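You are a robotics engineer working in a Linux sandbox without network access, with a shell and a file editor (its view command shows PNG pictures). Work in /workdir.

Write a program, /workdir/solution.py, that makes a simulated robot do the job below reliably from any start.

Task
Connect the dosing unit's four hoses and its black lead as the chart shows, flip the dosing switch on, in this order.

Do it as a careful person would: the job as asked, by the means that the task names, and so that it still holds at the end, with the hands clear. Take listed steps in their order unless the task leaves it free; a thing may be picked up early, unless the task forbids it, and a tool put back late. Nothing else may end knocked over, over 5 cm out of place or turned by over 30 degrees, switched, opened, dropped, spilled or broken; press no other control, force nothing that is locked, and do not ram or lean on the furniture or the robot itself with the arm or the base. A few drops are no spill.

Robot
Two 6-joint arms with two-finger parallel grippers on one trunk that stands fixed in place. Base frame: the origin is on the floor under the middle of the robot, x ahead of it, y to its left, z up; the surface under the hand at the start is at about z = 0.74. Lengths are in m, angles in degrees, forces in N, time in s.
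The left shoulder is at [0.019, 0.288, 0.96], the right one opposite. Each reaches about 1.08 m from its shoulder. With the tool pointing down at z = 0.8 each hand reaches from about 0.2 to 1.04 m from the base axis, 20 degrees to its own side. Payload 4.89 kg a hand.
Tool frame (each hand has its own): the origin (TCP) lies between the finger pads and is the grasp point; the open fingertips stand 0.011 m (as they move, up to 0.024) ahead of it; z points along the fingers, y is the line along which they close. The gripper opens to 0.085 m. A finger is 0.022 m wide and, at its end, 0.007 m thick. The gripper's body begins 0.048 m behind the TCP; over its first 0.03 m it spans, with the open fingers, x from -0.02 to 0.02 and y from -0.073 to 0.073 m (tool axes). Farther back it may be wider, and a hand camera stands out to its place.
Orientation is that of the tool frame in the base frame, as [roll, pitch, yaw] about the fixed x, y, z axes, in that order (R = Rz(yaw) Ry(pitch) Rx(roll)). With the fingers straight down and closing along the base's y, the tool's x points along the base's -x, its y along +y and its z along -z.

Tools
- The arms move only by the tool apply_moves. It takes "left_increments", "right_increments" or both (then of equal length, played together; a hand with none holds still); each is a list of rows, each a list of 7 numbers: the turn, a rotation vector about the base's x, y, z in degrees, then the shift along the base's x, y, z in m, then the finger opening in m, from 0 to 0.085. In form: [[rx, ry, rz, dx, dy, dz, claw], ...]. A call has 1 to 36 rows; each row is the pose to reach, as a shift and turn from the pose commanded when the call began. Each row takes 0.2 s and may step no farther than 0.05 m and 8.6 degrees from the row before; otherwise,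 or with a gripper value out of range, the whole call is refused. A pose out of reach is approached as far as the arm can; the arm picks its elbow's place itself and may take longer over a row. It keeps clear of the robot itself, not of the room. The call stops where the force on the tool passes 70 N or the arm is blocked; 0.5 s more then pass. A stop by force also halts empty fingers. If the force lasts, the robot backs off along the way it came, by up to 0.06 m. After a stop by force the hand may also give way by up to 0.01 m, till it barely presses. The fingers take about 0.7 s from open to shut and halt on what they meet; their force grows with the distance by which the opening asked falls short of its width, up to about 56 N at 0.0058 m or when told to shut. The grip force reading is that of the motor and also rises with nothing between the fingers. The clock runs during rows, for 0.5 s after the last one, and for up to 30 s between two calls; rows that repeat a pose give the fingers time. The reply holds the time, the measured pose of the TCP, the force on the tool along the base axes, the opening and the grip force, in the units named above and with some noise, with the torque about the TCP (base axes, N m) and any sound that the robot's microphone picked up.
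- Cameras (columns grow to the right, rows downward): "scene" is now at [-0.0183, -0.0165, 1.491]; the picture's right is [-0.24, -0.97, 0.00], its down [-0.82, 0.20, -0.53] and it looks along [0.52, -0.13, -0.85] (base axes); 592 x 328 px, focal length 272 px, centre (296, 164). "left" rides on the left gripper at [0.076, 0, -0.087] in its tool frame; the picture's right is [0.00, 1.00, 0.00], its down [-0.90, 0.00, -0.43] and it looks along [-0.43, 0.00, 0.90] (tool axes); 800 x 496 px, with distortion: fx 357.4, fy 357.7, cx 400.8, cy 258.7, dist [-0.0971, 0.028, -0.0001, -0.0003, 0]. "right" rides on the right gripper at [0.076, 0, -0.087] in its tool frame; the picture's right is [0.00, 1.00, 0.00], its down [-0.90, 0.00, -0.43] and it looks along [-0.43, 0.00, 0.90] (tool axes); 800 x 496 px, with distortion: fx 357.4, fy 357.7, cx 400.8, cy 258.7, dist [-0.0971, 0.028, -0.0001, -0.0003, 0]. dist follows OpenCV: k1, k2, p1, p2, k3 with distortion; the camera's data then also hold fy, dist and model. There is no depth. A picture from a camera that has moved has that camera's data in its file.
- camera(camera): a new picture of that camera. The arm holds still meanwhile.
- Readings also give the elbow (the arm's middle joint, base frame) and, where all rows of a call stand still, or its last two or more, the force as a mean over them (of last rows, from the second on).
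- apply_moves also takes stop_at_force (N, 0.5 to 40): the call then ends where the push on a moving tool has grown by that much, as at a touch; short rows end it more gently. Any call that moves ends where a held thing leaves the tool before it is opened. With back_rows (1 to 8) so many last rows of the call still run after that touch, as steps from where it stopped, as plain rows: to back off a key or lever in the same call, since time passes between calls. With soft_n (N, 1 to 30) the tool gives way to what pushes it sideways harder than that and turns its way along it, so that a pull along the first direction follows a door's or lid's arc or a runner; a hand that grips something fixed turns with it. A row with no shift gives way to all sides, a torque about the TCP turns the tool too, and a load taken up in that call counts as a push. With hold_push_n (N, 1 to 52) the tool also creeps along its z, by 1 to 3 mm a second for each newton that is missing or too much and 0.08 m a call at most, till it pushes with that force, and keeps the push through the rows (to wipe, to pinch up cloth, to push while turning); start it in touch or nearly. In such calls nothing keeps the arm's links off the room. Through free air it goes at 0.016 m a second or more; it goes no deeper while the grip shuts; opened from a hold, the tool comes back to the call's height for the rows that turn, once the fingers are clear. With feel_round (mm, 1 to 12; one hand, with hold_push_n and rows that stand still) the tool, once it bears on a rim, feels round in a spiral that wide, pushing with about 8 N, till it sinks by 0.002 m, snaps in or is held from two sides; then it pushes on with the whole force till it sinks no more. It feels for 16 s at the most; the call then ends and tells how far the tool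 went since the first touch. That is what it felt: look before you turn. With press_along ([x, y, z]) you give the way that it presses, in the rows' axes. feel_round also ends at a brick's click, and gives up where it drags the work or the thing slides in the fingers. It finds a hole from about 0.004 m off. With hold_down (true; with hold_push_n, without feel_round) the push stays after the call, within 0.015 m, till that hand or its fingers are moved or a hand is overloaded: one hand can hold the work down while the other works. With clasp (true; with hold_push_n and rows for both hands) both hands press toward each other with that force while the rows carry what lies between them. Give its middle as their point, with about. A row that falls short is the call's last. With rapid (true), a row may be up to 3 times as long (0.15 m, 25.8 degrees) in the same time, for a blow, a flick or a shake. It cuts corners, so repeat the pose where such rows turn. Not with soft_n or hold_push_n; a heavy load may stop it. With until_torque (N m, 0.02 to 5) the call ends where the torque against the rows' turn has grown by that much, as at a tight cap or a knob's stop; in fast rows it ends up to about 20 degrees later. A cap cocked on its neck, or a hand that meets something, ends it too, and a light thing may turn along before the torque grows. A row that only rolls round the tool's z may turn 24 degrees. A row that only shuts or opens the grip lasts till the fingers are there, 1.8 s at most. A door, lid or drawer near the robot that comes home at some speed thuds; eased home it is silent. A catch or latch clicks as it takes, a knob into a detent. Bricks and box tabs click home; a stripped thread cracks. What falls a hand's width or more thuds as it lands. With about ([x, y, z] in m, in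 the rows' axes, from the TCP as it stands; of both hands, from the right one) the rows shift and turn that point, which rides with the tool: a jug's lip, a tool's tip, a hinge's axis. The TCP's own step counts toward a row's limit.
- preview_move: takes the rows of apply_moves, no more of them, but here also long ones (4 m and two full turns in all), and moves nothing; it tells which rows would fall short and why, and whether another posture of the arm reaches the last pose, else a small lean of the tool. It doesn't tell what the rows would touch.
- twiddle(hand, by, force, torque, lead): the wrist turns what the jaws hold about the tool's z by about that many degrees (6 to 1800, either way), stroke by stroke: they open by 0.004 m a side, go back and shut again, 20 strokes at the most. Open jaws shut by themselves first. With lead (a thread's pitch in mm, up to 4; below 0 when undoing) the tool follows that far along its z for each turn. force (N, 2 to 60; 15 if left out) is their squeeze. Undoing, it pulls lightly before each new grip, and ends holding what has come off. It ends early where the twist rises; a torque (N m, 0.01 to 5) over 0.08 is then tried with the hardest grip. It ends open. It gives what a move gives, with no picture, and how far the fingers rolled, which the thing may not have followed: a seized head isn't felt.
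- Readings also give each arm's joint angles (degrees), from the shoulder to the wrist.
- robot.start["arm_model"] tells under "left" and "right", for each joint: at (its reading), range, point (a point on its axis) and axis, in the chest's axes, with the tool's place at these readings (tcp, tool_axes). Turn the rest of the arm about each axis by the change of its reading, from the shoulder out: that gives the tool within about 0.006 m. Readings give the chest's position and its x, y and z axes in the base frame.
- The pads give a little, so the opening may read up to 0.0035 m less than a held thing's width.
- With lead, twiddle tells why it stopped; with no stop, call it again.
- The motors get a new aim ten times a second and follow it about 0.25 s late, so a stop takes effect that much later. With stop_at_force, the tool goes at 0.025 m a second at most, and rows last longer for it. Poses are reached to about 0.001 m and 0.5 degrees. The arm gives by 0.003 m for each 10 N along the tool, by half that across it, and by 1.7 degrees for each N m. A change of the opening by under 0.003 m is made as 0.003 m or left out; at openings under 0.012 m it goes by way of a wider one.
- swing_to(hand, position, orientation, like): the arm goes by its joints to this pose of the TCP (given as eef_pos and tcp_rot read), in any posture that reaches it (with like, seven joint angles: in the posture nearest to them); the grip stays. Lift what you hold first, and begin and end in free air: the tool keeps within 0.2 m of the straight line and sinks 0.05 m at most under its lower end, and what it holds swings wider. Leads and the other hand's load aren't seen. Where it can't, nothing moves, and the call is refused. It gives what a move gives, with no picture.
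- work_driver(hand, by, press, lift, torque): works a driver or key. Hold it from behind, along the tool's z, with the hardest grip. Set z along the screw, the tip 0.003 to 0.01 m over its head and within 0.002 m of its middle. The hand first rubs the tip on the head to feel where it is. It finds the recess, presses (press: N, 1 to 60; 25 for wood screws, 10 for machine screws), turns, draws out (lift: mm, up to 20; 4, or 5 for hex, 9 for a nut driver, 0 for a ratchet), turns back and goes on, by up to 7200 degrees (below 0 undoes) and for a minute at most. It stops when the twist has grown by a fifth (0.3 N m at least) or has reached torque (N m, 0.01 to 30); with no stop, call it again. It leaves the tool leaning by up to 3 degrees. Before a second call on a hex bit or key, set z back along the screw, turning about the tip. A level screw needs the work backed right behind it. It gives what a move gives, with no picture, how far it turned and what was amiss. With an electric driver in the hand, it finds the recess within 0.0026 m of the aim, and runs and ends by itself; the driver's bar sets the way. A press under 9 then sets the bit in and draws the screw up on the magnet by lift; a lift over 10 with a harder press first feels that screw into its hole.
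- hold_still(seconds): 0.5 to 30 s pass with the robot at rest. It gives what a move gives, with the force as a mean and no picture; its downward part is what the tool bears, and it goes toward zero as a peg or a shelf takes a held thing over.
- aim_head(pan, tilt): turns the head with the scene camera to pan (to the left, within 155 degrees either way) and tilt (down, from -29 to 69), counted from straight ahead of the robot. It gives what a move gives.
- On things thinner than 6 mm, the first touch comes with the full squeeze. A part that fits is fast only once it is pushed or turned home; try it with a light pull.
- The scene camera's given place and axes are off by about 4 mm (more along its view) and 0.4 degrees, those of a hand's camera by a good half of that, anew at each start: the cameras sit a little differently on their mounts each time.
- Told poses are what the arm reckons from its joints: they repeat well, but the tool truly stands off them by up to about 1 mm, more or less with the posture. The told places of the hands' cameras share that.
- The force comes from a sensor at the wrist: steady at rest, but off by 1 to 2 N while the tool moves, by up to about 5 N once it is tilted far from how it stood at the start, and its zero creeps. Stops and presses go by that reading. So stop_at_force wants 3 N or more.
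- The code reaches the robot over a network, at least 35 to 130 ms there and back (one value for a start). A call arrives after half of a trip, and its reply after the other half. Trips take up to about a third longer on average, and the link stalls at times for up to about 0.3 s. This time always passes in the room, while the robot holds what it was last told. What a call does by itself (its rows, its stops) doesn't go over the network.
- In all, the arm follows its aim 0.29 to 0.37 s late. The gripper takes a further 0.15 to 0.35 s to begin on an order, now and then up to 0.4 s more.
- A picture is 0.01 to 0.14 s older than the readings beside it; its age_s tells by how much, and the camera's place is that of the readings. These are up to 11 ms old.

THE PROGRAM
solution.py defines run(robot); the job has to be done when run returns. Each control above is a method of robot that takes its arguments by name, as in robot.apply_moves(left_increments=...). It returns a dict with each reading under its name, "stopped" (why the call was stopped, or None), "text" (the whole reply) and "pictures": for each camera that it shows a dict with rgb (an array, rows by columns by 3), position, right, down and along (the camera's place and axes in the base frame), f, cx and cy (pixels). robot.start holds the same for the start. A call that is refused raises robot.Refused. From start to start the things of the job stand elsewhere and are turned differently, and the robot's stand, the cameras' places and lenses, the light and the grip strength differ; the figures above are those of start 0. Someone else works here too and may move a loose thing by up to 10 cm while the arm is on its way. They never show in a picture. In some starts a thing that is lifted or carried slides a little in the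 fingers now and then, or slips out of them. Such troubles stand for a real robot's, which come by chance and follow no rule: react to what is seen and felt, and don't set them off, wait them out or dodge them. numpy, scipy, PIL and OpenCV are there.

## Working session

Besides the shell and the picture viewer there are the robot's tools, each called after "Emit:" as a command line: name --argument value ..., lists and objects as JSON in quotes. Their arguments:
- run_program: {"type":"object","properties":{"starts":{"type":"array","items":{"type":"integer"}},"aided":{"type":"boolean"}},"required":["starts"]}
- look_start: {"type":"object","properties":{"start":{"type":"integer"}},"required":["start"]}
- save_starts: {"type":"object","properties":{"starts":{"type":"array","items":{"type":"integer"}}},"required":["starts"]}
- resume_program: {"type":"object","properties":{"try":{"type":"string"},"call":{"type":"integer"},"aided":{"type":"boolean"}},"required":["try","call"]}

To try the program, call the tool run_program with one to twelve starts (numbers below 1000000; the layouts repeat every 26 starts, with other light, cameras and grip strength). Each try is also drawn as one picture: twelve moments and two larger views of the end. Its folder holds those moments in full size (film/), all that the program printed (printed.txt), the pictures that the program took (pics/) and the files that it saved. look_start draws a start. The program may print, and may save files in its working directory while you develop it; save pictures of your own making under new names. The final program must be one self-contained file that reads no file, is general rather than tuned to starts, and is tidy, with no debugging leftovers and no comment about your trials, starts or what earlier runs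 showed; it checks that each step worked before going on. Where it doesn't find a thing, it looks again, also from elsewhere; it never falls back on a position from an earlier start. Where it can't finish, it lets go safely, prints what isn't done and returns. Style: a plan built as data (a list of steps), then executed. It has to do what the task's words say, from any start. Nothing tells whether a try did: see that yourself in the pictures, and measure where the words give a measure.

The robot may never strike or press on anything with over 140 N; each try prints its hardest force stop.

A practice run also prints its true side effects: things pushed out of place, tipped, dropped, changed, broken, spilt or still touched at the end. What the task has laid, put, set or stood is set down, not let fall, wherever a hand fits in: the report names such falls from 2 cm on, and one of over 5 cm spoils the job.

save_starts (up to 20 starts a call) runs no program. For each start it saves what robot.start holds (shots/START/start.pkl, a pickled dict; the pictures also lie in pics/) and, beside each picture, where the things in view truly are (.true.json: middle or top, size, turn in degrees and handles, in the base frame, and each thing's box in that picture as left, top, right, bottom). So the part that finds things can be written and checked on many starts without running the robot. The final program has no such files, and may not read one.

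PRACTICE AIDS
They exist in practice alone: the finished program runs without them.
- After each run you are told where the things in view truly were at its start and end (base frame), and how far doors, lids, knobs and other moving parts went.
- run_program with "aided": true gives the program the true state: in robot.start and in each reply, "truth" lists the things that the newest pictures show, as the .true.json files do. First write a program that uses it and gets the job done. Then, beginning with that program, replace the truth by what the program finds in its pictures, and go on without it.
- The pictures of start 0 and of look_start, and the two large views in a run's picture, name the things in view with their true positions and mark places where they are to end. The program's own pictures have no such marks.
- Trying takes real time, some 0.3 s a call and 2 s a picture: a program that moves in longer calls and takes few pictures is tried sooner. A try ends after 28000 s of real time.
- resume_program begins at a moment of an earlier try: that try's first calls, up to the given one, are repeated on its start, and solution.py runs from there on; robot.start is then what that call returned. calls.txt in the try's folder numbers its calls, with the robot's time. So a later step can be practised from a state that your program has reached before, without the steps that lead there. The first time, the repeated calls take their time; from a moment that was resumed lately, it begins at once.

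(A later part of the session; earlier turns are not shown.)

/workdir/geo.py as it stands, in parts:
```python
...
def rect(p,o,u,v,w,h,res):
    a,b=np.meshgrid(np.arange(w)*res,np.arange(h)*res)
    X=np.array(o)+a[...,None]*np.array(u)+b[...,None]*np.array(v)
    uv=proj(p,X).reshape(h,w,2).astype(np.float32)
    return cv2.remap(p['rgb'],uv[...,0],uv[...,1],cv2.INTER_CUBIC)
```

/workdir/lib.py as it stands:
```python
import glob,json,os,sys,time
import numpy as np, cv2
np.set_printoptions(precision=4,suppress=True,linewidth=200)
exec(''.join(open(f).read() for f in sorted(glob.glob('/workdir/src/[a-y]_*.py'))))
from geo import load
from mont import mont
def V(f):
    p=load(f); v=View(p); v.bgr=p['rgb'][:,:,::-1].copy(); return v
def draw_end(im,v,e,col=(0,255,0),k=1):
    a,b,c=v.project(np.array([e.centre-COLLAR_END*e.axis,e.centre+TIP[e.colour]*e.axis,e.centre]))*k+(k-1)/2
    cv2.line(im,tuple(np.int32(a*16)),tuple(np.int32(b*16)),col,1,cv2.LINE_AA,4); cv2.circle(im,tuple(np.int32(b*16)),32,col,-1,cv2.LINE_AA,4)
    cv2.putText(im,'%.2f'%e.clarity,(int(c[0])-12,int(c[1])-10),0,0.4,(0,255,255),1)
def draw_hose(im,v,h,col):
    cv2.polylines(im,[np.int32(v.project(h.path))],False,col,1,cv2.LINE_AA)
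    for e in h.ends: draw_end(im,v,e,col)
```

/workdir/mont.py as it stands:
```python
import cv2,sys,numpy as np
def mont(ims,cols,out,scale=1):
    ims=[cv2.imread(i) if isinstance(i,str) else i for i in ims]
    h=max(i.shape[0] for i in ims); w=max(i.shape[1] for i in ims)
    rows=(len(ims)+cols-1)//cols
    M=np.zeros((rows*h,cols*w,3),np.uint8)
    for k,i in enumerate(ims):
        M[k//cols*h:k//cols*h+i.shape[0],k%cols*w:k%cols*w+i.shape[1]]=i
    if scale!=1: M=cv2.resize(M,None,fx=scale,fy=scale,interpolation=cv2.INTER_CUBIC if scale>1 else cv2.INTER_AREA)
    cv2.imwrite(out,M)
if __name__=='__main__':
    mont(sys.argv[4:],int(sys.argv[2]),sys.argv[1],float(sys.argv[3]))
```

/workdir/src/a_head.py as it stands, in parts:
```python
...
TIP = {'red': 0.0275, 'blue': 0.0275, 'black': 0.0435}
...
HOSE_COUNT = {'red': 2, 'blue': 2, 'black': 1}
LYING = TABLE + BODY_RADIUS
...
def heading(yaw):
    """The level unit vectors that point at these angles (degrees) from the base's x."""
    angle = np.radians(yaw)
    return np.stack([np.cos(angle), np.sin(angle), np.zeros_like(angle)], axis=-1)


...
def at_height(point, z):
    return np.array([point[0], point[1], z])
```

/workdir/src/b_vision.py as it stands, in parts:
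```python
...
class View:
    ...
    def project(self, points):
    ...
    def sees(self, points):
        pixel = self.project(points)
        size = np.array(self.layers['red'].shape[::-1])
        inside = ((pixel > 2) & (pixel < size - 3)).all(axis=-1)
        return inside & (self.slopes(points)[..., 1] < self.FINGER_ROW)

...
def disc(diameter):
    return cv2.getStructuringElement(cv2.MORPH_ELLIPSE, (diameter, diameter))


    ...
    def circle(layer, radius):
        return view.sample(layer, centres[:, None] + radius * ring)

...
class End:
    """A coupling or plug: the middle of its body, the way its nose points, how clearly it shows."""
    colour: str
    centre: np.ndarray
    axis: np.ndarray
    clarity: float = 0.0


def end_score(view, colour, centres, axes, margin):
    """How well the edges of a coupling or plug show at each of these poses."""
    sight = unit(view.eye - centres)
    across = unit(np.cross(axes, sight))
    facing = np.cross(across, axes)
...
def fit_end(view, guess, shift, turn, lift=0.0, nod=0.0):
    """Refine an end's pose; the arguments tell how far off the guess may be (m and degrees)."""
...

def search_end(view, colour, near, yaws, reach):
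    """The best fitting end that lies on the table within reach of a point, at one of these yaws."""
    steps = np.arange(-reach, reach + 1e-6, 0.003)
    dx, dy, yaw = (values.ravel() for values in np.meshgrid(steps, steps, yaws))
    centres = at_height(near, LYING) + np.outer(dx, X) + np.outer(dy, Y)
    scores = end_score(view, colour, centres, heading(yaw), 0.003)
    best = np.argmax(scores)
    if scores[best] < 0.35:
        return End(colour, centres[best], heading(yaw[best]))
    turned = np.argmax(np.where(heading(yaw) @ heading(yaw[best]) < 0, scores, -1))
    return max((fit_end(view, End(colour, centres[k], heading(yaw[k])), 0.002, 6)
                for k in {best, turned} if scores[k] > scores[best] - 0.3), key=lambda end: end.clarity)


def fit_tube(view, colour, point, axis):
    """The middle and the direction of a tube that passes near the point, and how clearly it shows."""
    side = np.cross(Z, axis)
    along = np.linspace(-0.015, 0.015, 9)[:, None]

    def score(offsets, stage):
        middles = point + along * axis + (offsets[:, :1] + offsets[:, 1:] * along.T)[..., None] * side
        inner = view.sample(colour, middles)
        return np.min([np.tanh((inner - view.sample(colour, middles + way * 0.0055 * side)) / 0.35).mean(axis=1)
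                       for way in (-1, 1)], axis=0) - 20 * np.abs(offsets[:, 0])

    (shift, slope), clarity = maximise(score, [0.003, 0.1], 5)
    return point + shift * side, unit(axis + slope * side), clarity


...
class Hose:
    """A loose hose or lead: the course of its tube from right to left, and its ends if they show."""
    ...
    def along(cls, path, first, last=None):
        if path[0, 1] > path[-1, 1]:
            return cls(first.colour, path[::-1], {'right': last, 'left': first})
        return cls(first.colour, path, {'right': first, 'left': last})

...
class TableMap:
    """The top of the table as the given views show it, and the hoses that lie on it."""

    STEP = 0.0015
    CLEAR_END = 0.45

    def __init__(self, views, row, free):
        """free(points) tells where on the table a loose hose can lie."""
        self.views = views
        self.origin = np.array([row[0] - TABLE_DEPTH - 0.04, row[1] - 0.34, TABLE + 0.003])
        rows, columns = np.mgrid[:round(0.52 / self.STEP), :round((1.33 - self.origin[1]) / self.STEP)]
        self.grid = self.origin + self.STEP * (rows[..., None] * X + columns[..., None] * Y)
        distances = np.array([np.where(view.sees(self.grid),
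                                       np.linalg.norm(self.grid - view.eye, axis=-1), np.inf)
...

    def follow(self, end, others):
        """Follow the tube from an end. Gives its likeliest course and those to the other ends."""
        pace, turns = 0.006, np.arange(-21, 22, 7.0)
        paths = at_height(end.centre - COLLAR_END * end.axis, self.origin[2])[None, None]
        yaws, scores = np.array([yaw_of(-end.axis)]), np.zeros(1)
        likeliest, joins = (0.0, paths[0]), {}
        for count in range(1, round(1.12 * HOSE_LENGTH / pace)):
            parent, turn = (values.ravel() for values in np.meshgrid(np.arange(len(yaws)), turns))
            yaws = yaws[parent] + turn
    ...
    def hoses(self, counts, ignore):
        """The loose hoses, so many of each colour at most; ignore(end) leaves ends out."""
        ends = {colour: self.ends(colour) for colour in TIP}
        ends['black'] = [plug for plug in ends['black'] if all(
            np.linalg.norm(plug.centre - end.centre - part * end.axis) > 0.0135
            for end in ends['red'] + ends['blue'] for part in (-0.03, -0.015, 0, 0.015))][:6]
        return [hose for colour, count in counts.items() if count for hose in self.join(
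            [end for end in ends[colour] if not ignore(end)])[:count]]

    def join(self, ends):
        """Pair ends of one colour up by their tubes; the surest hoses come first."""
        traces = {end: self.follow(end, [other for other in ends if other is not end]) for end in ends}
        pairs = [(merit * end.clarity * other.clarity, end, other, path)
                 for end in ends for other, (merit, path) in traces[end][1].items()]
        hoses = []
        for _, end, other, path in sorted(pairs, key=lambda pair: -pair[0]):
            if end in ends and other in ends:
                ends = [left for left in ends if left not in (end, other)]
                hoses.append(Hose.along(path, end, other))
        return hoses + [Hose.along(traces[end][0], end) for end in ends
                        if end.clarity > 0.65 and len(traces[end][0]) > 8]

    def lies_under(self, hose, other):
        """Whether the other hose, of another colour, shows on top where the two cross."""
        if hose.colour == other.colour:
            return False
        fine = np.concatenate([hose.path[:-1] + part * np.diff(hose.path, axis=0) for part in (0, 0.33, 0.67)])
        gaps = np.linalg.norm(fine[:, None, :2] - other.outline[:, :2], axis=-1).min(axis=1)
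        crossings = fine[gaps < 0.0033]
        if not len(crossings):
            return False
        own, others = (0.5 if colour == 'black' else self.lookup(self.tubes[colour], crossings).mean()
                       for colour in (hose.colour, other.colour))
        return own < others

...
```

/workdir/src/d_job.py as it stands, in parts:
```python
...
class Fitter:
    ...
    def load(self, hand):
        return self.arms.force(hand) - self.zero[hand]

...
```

```bash
cd /workdir && cat > t10.py <<'EOF'
from lib import *
for s in range(26,38):
    d=f'runs/010_start{s}'; T=json.load(open(d+'/truth.json')); sw=[t['pivot'] for t in T if 'pivot' in t][0]
    L=sorted(glob.glob(d+'/pics/*_left.png')); row=np.array(sw)-[0.061,0,0]
    plugs=[np.array(t['centre']) for t in T if t['name']=='black plug']
    views=[V(f) for f in L[2:4]]
    m=TableMap(views,row,lambda P:((P[...,0]<row[0]-0.008)|(P[...,1]>row[1]+0.47))&(P[...,0]>row[0]-0.30)&(P[...,1]>row[1]-0.285))
    ends={c:m.ends(c) for c in TIP}
    bl=[plug for plug in ends['black'] if all(np.linalg.norm(plug.centre - end.centre - part * end.axis) > 0.0135 for end in ends['red'] + ends['blue'] for part in (-0.03, -0.015, 0, 0.015))]
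    hs=m.hoses(HOSE_COUNT,lambda e:False)
    print(s,len(plugs),['%s%.2f'%('T' if min(np.linalg.norm((e.centre+0.013*e.axis-p)[:2]) for p in plugs)<0.012 else 'f',e.clarity) for e in bl],[(h.colour,sum(e is not None for e in h.ends.values())) for h in hs])
EOF
time python3 t10.py
```

```text
26 2 ['T0.97', 'T0.95', 'f0.64', 'f0.58', 'f0.58', 'f0.49', 'f0.49', 'f0.45'] [('red', 2), ('red', 2), ('blue', 2), ('blue', 2), ('black', 2)]
27 2 ['f0.93', 'T0.91', 'f0.66', 'f0.62', 'f0.59', 'f0.55', 'f0.54', 'f0.50', 'f0.48', 'f0.46'] [('red', 2), ('red', 2), ('blue', 2), ('blue', 2), ('black', 1)]
28 2 ['T0.97', 'T0.94', 'f0.77', 'f0.69', 'f0.51', 'f0.51', 'f0.50'] [('red', 2), ('red', 2), ('blue', 2), ('blue', 2), ('black', 2)]
29 2 ['T0.84', 'f0.55', 'f0.51', 'f0.51', 'f0.50', 'f0.47', 'f0.47', 'f0.47'] [('red', 2), ('red', 2), ('blue', 2), ('blue', 2), ('black', 1)]
30 2 ['T0.95', 'T0.88', 'f0.59', 'f0.57', 'f0.55', 'f0.52', 'f0.51', 'f0.47'] [('red', 2), ('red', 2), ('blue', 2), ('blue', 2), ('black', 2)]
31 2 ['T0.93', 'T0.89', 'f0.64', 'f0.55', 'f0.55', 'f0.46'] [('red', 2), ('red', 2), ('blue', 2), ('blue', 2), ('black', 2)]
32 2 ['T0.95', 'T0.90', 'f0.65', 'f0.62', 'f0.55', 'f0.55', 'f0.54', 'f0.50', 'f0.49'] [('red', 2), ('red', 2), ('blue', 2), ('blue', 2), ('black', 2)]
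33 2 ['T0.92', 'T0.92', 'f0.59', 'f0.55', 'f0.48', 'f0.47', 'f0.46'] [('red', 2), ('red', 2), ('blue', 2), ('blue', 2), ('black', 2)]
34 2 ['T0.92', 'T0.90', 'f0.58', 'f0.52', 'f0.51', 'f0.48'] [('red', 2), ('red', 2), ('blue', 2), ('blue', 2), ('black', 2)]
35 2 ['f0.93', 'f0.66', 'f0.61', 'f0.57', 'f0.52', 'f0.49'] [('red', 2), ('red', 2), ('blue', 2), ('blue', 2), ('black', 1)]
36 2 ['T0.90', 'T0.89', 'f0.65', 'f0.64', 'f0.56', 'f0.54', 'f0.53', 'f0.53', 'f0.50', 'f0.50', 'f0.50', 'f0.48', 'f0.48'] [('red', 2), ('red', 2), ('blue', 2), ('blue', 2), ('black', 2)]
37 2 ['T0.95', 'T0.94', 'f0.60', 'f0.57', 'f0.57', 'f0.57', 'f0.55', 'f0.53', 'f0.49', 'f0.47'] [('red', 2), ('red', 2), ('blue', 2), ('blue', 2), ('black', 2)]
real	1m24.940s
user	1m24.372s
sys	0m0.630s
```

```bash
cd /workdir && cat > t10.py <<'EOF'
from lib import *
ims=[]
for s in (27,28,29,35):
    d=f'runs/010_start{s}'; T=json.load(open(d+'/truth.json')); sw=[t['pivot'] for t in T if 'pivot' in t][0]
    L=sorted(glob.glob(d+'/pics/*_left.png')); row=np.array(sw)-[0.061,0,0]
    plugs=[np.array(t['centre']) for t in T if t['name']=='black plug']
    views=[V(f) for f in L[2:3]]
    m=TableMap(views,row,lambda P:((P[...,0]<row[0]-0.008)|(P[...,1]>row[1]+0.47))&(P[...,0]>row[0]-0.30)&(P[...,1]>row[1]-0.285))
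    im=views[0].bgr.copy()
    for e in m.ends('black'):
        if e.clarity>0.58: draw_end(im,views[0],e)
    for p in plugs: cv2.circle(im,tuple(np.int32(views[0].project(p))),14,(255,0,255),1)
    ims.append(im[:330])
mont(ims,2,'v/a.png',1.2)
EOF
python3 t10.py
```

```text
(no output)
```

View /workdir/v/a.png

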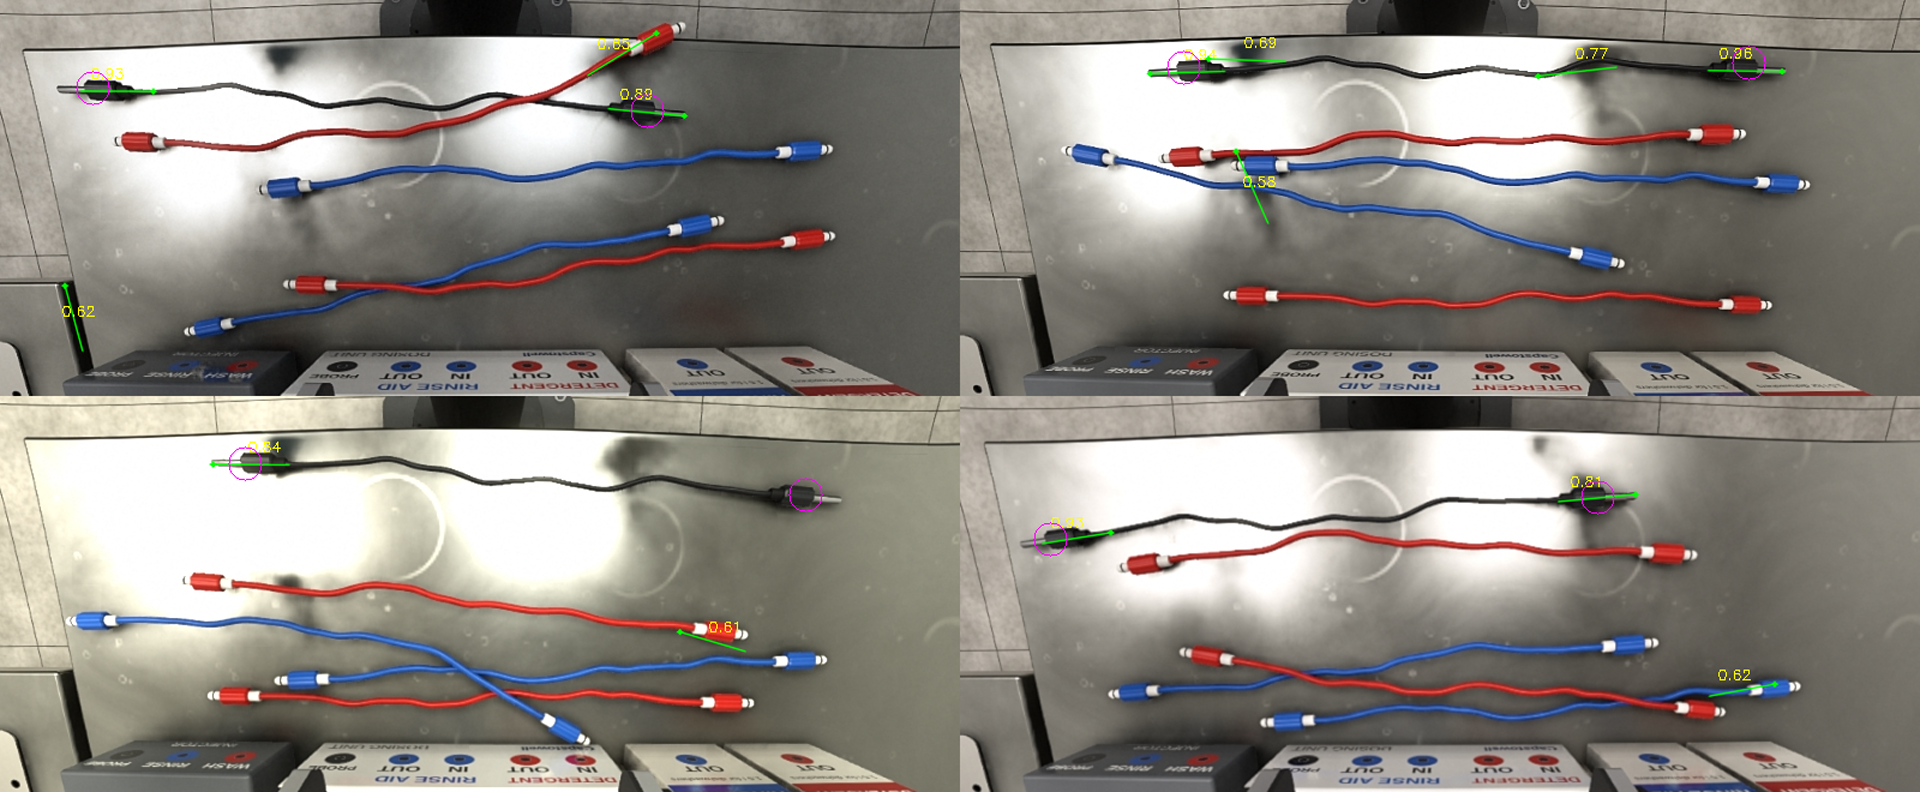

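```bash
cd /workdir && cat > t11.py <<'EOF'
from lib import *
s=29
d=f'runs/010_start{s}'; T=json.load(open(d+'/truth.json')); sw=[t['pivot'] for t in T if 'pivot' in t][0]
L=sorted(glob.glob(d+'/pics/*_left.png')); row=np.array(sw)-[0.061,0,0]
plugs=[np.array(t['centre']) for t in T if t['name']=='black plug']
views=[V(f) for f in L[2:3]]
m=TableMap(views,row,lambda P:((P[...,0]<row[0]-0.008)|(P[...,1]>row[1]+0.47))&(P[...,0]>row[0]-0.30)&(P[...,1]>row[1]-0.285))
thick = cv2.GaussianBlur(m.bodies['black'], (0, 0), 1.5)
peaks = np.argwhere((thick == cv2.dilate(thick, disc(13))) & (thick > 0.15))
peaks = sorted(map(tuple, peaks), key=lambda cell: -thick[cell])
print(plugs); print([(np.round(m.grid[c][:2],3).tolist(),round(float(thick[c]),2)) for c in peaks])
for p in plugs:
    e=search_end(views[0],'black',p,np.arange(0,360,12),0.02); print(e)
EOF
python3 t11.py
```

```text
[array([0.276, 0.292, 0.748]), array([ 0.255, -0.191,  0.748])]
[([0.466, -0.397], 1.17), ([0.254, -0.165], 1.11), ([0.49, -0.397], 1.1), ([0.443, 0.136], 1.05), ([0.41, 0.245], 1.01), ([0.444, 0.176], 0.98), ([0.41, 0.222], 0.94), ([0.468, 0.077], 0.83), ([0.452, -0.031], 0.81), ([0.444, -0.064], 0.8), ([0.448, -0.007], 0.8), ([0.449, -0.09], 0.79), ([0.45, -0.127], 0.76), ([0.452, -0.112], 0.74), ([0.42, -0.058], 0.74), ([0.252, -0.184], 0.73), ([0.221, 0.077], 0.68), ([0.446, 0.244], 0.64), ([0.28, 0.268], 0.64), ([0.434, 0.245], 0.61), ([0.448, 0.222], 0.58), ([0.245, 0.136], 0.55), ([0.385, -0.153], 0.46), ([0.448, 0.03], 0.44), ([0.221, -0.041], 0.31), ([0.367, -0.078], 0.3), ([0.353, -0.16], 0.28), ([0.223, -0.066], 0.26), ([0.221, 0.058], 0.26), ([0.493, -0.284], 0.25), ([0.355, -0.043], 0.25), ([0.379, 0.157], 0.24), ([0.395, -0.082], 0.24), ([0.493, -0.188], 0.24), ([0.493, 0.066], 0.24), ([0.424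, 0.001], 0.23), ([0.223, 0.116], 0.21), ([0.493, -0.243], 0.2), ([0.248, -0.004], 0.19), ([0.245, -0.028], 0.19), ([0.335, 0.172], 0.19), ([0.317, 0.163], 0.18), ([0.223, 0.138], 0.18), ([0.38, 0.203], 0.18), ([0.236, -0.091], 0.18), ([0.448, -0.193], 0.18), ([0.37, 0.068], 0.17), ([0.292, 0.143], 0.17), ([0.443, -0.243], 0.16), ([0.431, 0.058], 0.15)]
End(colour='black', centre=array([0.2777, 0.2776, 0.7485]), axis=array([0.0239, 0.9997, 0.    ]), clarity=0.9634902477264404)
End(colour='black', centre=array([ 0.2555, -0.1767,  0.7485]), axis=array([-0.0433, -0.9991,  0.    ]), clarity=0.841597318649292)
```

```bash
cd /workdir && python3 - <<'EOF'
p='src/b_vision.py'; s=open(p).read()
old=s[s.index('def search_end'):s.index('def fit_tube')]
new='''def search_ends(view, colour, near, yaws, reach):
    """The end that fits best on the table within reach of a point, at one of these yaws.

    If it fits almost as well the other way round, that is given too.
    """
    steps = np.arange(-reach, reach + 1e-6, 0.003)
    dx, dy, yaw = (values.ravel() for values in np.meshgrid(steps, steps, yaws))
    centres = at_height(near, LYING) + np.outer(dx, X) + np.outer(dy, Y)
    scores = end_score(view, colour, centres, heading(yaw), 0.003)
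    best = np.argmax(scores)
    if scores[best] < 0.35:
        return [End(colour, centres[best], heading(yaw[best]))]
    reverse = np.where(heading(yaw) @ heading(yaw[best]) < 0, scores, -1)
    cells = [best, np.argmax(reverse)] if reverse.max() > scores[best] - 0.3 else [best]
    ends = [fit_end(view, End(colour, centres[k], heading(yaw[k])), 0.002, 6) for k in cells]
    return [end for end in ends if end.clarity > max(other.clarity for other in ends) - 0.15]


'''
s=s.replace(old,new)
old=s[s.index("        peaks = sorted(map(tuple"):s.index("    def follow(self, end, others)")]
new='''        peaks = sorted(map(tuple, peaks), key=lambda cell: -thick[cell])[:30]
        found = [end for cell in peaks for view in self.views if view.sees(self.grid[cell])
                 for end in search_ends(view, colour, self.grid[cell], np.arange(0, 360, 12), 0.012)]
        ends = []
        for end in sorted(found, key=lambda end: -end.clarity):
            if end.clarity > self.CLEAR_END[colour] and not any(
                    end.overlaps(other) and end.axis @ other.axis > -0.7 for other in ends):
                ends.append(end)
        return ends

'''
s=s.replace(old,new)
s=s.replace("    CLEAR_END = 0.45\n","    CLEAR_END = {'red': 0.45, 'blue': 0.45, 'black': 0.55}\n")
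s=s.replace('''    clarity: float = 0.0


def end_score''','''    clarity: float = 0.0

    def overlaps(self, other):
        return np.linalg.norm(self.centre - other.centre) < 0.015


def end_score''')
old=s[s.index("        pairs = [(merit"):s.index("    def lies_under")]
new='''        options = [(1 + merit * end.clarity * other.clarity, path, end, other)
                   for end in ends for other, (merit, path) in traces[end][1].items()]
        options += [(end.clarity * min(len(path) / 40, 1), path, end) for end, (path, _) in traces.items()
                    if end.clarity > self.CLEAR_END[end.colour] + 0.22 and len(path) > 8]
        hoses, taken = [], []
        for _, path, *pair in sorted(options, key=lambda option: -option[0]):
            if not any(end.overlaps(other) for end in pair for other in taken):
                taken += pair
                hoses.append(Hose.along(path, *pair))
        return hoses

'''
s=s.replace(old,new)
s=s.replace("for part in (-0.03, -0.015, 0, 0.015))][:6]","for part in (-0.03, -0.015, 0, 0.015))][:8]")
open(p,'w').write(s)
EOF
cat > t10.py <<'EOF'
from lib import *
for s in range(26,38):
    d=f'runs/010_start{s}'; T=json.load(open(d+'/truth.json')); sw=[t['pivot'] for t in T if 'pivot' in t][0]
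    L=sorted(glob.glob(d+'/pics/*_left.png')); row=np.array(sw)-[0.061,0,0]
    views=[V(f) for f in L[2:4]]
    t=time.time()
    m=TableMap(views,row,lambda P:((P[...,0]<row[0]-0.008)|(P[...,1]>row[1]+0.47))&(P[...,0]>row[0]-0.30)&(P[...,1]>row[1]-0.285))
    hs=m.hoses(HOSE_COUNT,lambda e:False)
    def err(e):
        if e is None: return None
        return int(1000*min(np.linalg.norm((e.centre+(0.013 if e.colour=='black' else 0.002)*e.axis-t['centre'])[:2]) for t in T if t['name'] in (e.colour+' plug',e.colour+' coupling')))
    print(s,'%.1fs'%(time.time()-t),[(h.colour,*map(err,h.ends.values())) for h in hs])
EOF
python3 t10.py
```

```text
26 5.2s [('red', 1, 4), ('red', 3, 5), ('blue', 1, 3), ('blue', 2, 2), ('black', 1, 5)]
27 6.1s [('red', 1, 1), ('red', 2, 2), ('blue', 2, 1), ('blue', 2, 2), ('black', 2, 5)]
28 5.7s [('red', 2, 5), ('red', 2, 5), ('blue', 2, 5), ('blue', 3, 4), ('black', 3, 5)]
29 5.2s [('red', 3, 2), ('red', 3, 1), ('blue', 2, 3), ('blue', 5, 1), ('black', 1, 2)]
30 6.1s [('red', 2, 3), ('red', 1, 3), ('blue', 2, 2), ('blue', 4, 1), ('black', 3, 2)]
31 5.9s [('red', 5, 1), ('red', 6, 0), ('blue', 6, 0), ('blue', 3, 1), ('black', 9, 0)]
32 5.5s [('red', 3, 3), ('red', 0, 0), ('blue', 2, 1), ('blue', 2, 2), ('black', 2, 3)]
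33 5.2s [('red', 5, 3), ('red', 3, 4), ('blue', 3, 3), ('blue', 4, 3), ('black', 4, 5)]
34 5.7s [('red', 3, 5), ('red', 2, 4), ('blue', 3, 5), ('blue', 3, 3), ('black', 1, 1)]
35 5.4s [('red', 4, 1), ('red', 3, 3), ('blue', 4, 1), ('blue', 3, 3), ('black', 5, 2)]
36 6.2s [('red', 1, 1), ('red', 2, 3), ('blue', 2, 1), ('blue', 1, 2), ('black', 3, 2)]
37 6.6s [('red', 0, 6), ('red', 1, 4), ('blue', 2, 1), ('blue', 0, 4), ('black', 2, 3)]
```

```bash
cd /workdir && grep -l -i "0.877" runs/*/solution.py exp*.py; ls runs/011_start0/pics/*.png runs/013_start0/pics/*.png runs/009_start0/pics/*.png| tr '\n' ' '; cat > t12.py <<'EOF'
from lib import *
from geo import rect
ims=[]
for s in range(26):
    p=load(f'shots/{s}/pics/000_scene.png'); T=json.load(open(f'shots/{s}/pics/000_scene.true.json'))['things']
    sw=[t['pivot'] for t in T if 'pivot' in t][0]
    ims.append(rect(p,(sw[0]+0.09,sw[1]+0.33,1.13),(0,-1,0),(0,0,-1),230,130,0.002)[:,:,::-1])
mont(ims,7,'v/a.png',1.2)
EOF
python3 t12.py
```

```text
runs/009_start0/pics/000_left.png runs/009_start0/pics/000_right.png runs/009_start0/pics/000_scene.png runs/009_start0/pics/002_scene.png runs/009_start0/pics/007_left.png runs/009_start0/pics/010_left.png runs/009_start0/pics/012_left.png runs/009_start0/pics/016_left.png runs/009_start0/pics/018_left.png runs/009_start0/pics/021_left.png runs/009_start0/pics/023_right.png runs/009_start0/pics/026_right.png runs/009_start0/pics/047_right.png runs/011_start0/pics/000_left.png runs/011_start0/pics/000_right.png runs/011_start0/pics/000_scene.png runs/011_start0/pics/002_left.png runs/011_start0/pics/003_right.png runs/011_start0/pics/006_left.png runs/011_start0/pics/008_left.png runs/011_start0/pics/011_left.png runs/011_start0/pics/022_left.png runs/011_start0/pics/025_left.png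 runs/011_start0/pics/028_left.png runs/011_start0/pics/039_left.png runs/011_start0/pics/042_left.png runs/011_start0/pics/045_left.png runs/011_start0/pics/055_left.png runs/011_start0/pics/057_left.png runs/011_start0/pics/060_left.png runs/011_start0/pics/070_left.png runs/011_start0/pics/072_left.png runs/013_start0/pics/000_left.png runs/013_start0/pics/000_right.png runs/013_start0/pics/000_scene.png 
```

View /workdir/v/a.png

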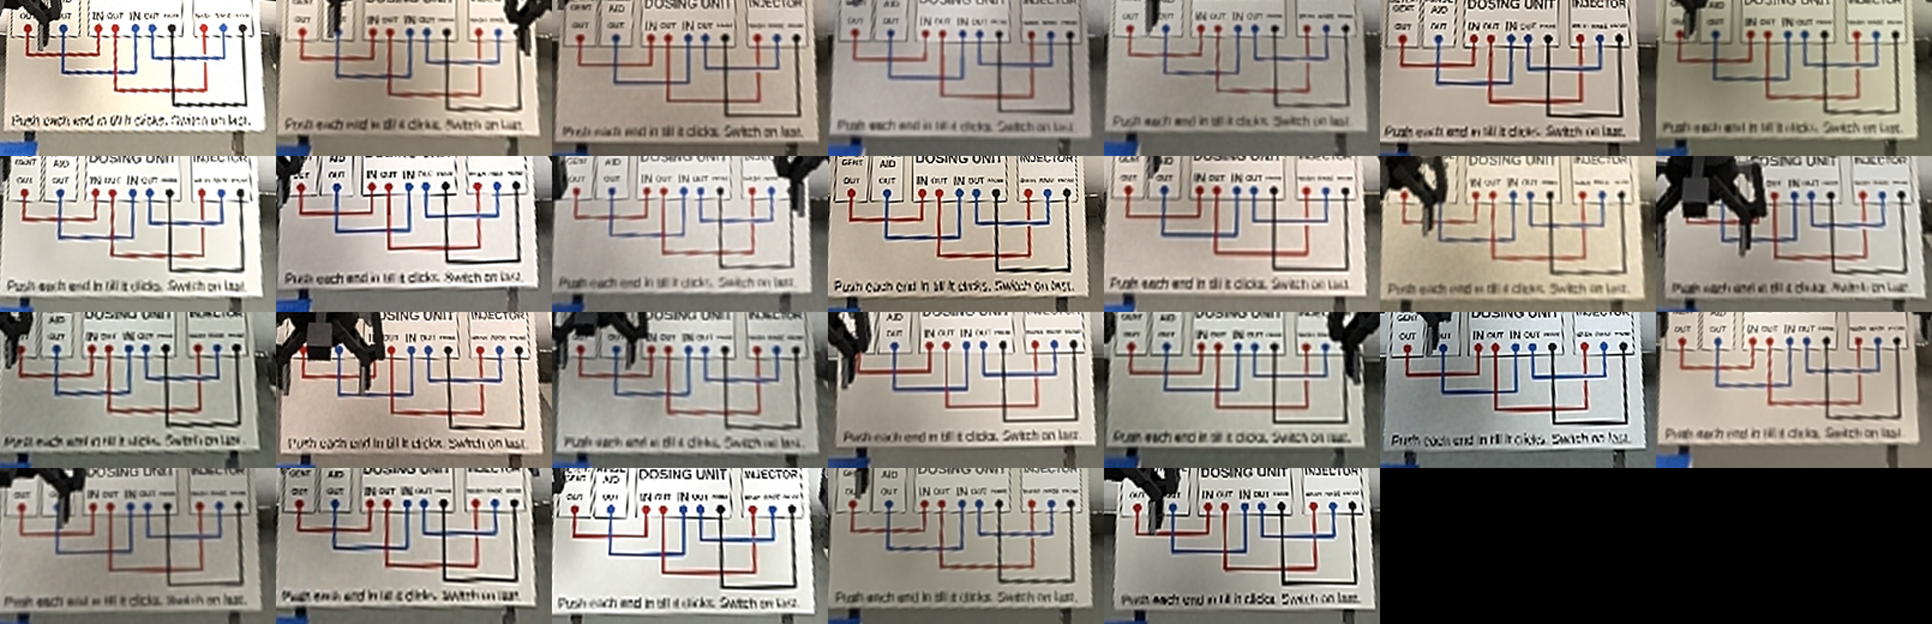

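```bash
cd /workdir && python3 mont.py v/a.png 3 0.8 runs/009_start0/pics/023_right.png runs/009_start0/pics/026_right.png runs/009_start0/pics/047_right.png; tail -32 runs/009_start0/solution.py | cut -c1-200; tail -22 runs/009_start0/printed.txt | cut -c1-220
```

```text
    b=B(robot)
    robot.aim_head(pan=50,tilt=50); b.pic('scene')
    b.go('right',[0.42,-0.15,1.0],tool(0,0),0.03)
    b.go('left',[0.42,0.2,1.1],tool(-90,30),0.085)
    b.go('left',[0.42,0.08,1.1],tool(-90,60),0.085)
    b.pic('left')
    b.go('right',[0.42,-0.15,1.0],tool(-90,0),0.03)
    b.pic('left')
    b.go('right',[0.42,-0.15,1.0],tool(-90,0),0.0)
    b.pic('left')
    b.go('left',[0.42,0.3,1.1],tool(-45,30),0.085)
    b.go('left',[0.33,0.6,1.1],tool(0,-15),0.085)
    b.pic('left')
    b.go('left',[0.33,1.0,1.1],tool(0,-15),0.085)
    b.pic('left')
    b.go('left',[0.45,1.0,1.0],tool(0,0),0.085)
    b.pic('left')
    h='right'
    b.go(h,[0.565,-0.164,0.96],tool(0,0),0.03)
    b.pic(h)
    b.go(h,[0.565,-0.164,0.90],tool(0,0),0.03)
    b.pic(h)
    b.go(h,[0.565,-0.164,0.86],tool(0,0),0.03,step=0.003,stop_at_force=5)
    b.rel(h,[0,0,0.002],0.03)
    b.rel(h,[0,0,0],0.0)
    for k in range(12):
        b.r=robot.apply_moves(right_increments=[[0,0,8,0,0,0,0]]); b.show(h)
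        b.pic('scene') if k==100 else None
        if abs(b.r['right_moment'][2])>1.5: break
    b.rel(h,[0,0,0],0.03)
    b.rel(h,[0,0,0.06],0.03,n=3)
    b.pic(h)
go 21.0 left [0.3301, 0.6004, 1.1001] [179.8, -14.9, -180.0] F [0.8, 0.3, 0.1] M [-0.03, 0.12, 0.0] w 0.0851 0.0 None []
go 24.7 left [0.3297, 0.9997, 1.1001] [-180.0, -15.0, -180.0] F [0.4, 0.1, 0.0] M [0.01, 0.06, 0.0] w 0.0851 0.1 None []
go 26.8 left [0.4507, 1.0002, 1.0001] [180.0, -0.4, -180.0] F [0.6, -0.2, 0.2] M [0.02, 0.09, 0.0] w 0.0851 0.2 None []
go 30.4 right [0.5657, -0.1637, 0.9601] [179.8, 0.0, -180.0] F [-0.6, 0.3, 0.2] M [-0.05, -0.08, 0.01] w 0.03 0.0 None []
go 31.9 right [0.5644, -0.1644, 0.9] [-179.8, 0.0, 180.0] F [-0.1, 0.0, 0.1] M [0.0, -0.01, 0.01] w 0.03 0.1 None []
go 34.9 right [0.5643, -0.164, 0.8748] [-179.9, 0.0, 180.0] F [-0.1, 0.4, 0.3] M [-0.02, -0.02, 0.0] w 0.03 0.1 stopped in row 11 (right hand): the force on the tool changed by as much as was asked; the commanded pose no
rel 35.9 right [0.5644, -0.1639, 0.8769] [-179.8, 0.0, 180.0] F [-0.3, 0.5, 0.5] M [-0.07, -0.03, -0.01] w 0.03 0.0 None []
rel 37.5 right [0.5644, -0.1639, 0.8769] [-179.8, 0.0, 180.0] F [-1.0, 0.6, 0.5] M [-0.22, -0.49, -0.05] w 0.0119 55.3 None []
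 38.4 right [0.5644, -0.164, 0.8769] [-179.8, 0.0, -172.3] F [1.3, 0.4, 0.1] M [-0.02, 0.13, -0.09] w 0.0119 55.1 None []
 39.4 right [0.5644, -0.164, 0.8769] [-179.8, 0.0, -164.1] F [0.3, 0.0, 0.2] M [0.15, -0.73, -0.05] w 0.0119 55.8 None []
 40.4 right [0.5644, -0.1641, 0.8769] [-179.8, 0.0, -156.1] F [0.3, 0.1, 0.0] M [0.22, -0.71, -0.05] w 0.0119 56.0 None []
 41.5 right [0.5645, -0.1642, 0.8769] [-179.8, 0.1, -148.2] F [-0.1, 0.4, 2.3] M [-0.37, 0.51, -0.04] w 0.0119 55.5 None []
 42.6 right [0.5645, -0.1643, 0.8769] [-179.8, 0.1, -140.1] F [-1.7, -1.2, -0.2] M [0.41, -0.55, -0.03] w 0.0119 55.6 None []
 43.5 right [0.5645, -0.1643, 0.8769] [-179.8, 0.1, -132.1] F [-1.3, -1.1, 0.2] M [0.44, -0.45, -0.01] w 0.0119 55.7 None []
 44.5 right [0.5646, -0.1644, 0.8769] [-179.8, 0.1, -124.1] F [-1.1, -1.3, 0.3] M [0.52, -0.37, -0.02] w 0.0119 55.7 None []
 45.5 right [0.5647, -0.1644, 0.8769] [-179.8, 0.1, -116.2] F [0.3, 0.4, 1.5] M [-0.56, 0.31, -0.05] w 0.0119 55.7 None []
 46.4 right [0.5648, -0.1648, 0.8771] [-179.7, 0.2, -108.4] F [-1.0, -0.4, 1.0] M [-0.09, -0.28, -0.04] w 0.0119 55.9 None []
 47.4 right [0.5647, -0.1649, 0.877] [-179.3, 0.5, -100.4] F [-3.0, -2.4, 5.9] M [-0.31, 1.33, 0.05] w 0.0119 56.1 None []
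 48.4 right [0.5648, -0.1649, 0.8776] [-179.5, 0.9, -97.9] F [0.9, -1.2, 1.3] M [0.42, -0.04, 0.05] w 0.0119 56.0 stopped in row 1 (right hand): the force on the tool passed its limit at 92 N (the readings are from after
 49.5 right [0.5649, -0.165, 0.8776] [-179.5, 0.8, -90.1] F [-1.4, -0.5, 4.4] M [0.07, 0.12, -0.04] w 0.0119 55.2 None ['heard: click', 'stops so far: 1, the hardest at 92 N']
rel 50.9 right [0.5645, -0.1649, 0.877] [-179.0, 0.6, -90.1] F [-1.0, 0.1, -0.5] M [0.0, -0.02, -0.02] w 0.0297 0.0 None ['stops so far: 1, the hardest at 92 N']
rel 52.3 right [0.5643, -0.165, 0.9366] [-179.1, 0.5, -90.0] F [-0.4, 0.1, -0.1] M [0.0, -0.06, -0.01] w 0.0297 0.1 None ['stops so far: 1, the hardest at 92 N']
```

View /workdir/v/a.png

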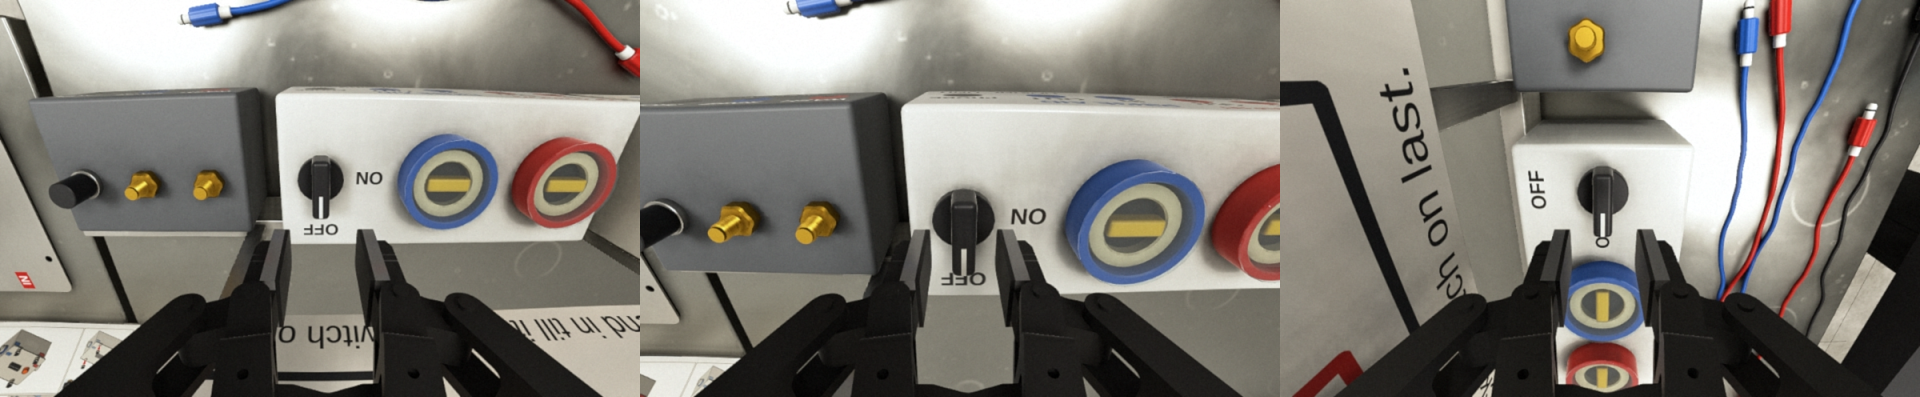

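```bash
cd /workdir && cat > t12.py <<'EOF'
from lib import *
from geo import rect
ims=[]
for z in (0.868,0.852):
  for f in ('023_right','026_right','047_right'):
    p=load(f'runs/009_start0/pics/{f}.png')
    im=np.ascontiguousarray(rect(p,(0.565+0.04,-0.164+0.04,z),(0,-1,0),(-1,0,0),400,400,0.0002)[:,:,::-1])
    for k in range(0,400,50): cv2.line(im,(k,0),(k,400),(0,255,0),1); cv2.line(im,(0,k),(400,k),(0,255,0),1)
    ims.append(im)
mont(ims,3,'v/a.png',1)
EOF
python3 t12.py; python3 -c "
import json
print([t for t in json.load(open('/workdir/shots/0/pics/000_scene.true.json'))['things'] if 'pivot' in t])"
```

```text
[{'name': 'dosing switch', 'centre': [0.566, -0.164, 0.857], 'handles': [[0.565, -0.164, 0.862]], 'moves': 'turns', 'axis': [0.0, 0.0, 1.0], 'pivot': [0.565, -0.164, 0.846], 'now': 0.0, 'shut_open': [0.0, 90.0], 'box': [293, 97, 303, 112]}]
```

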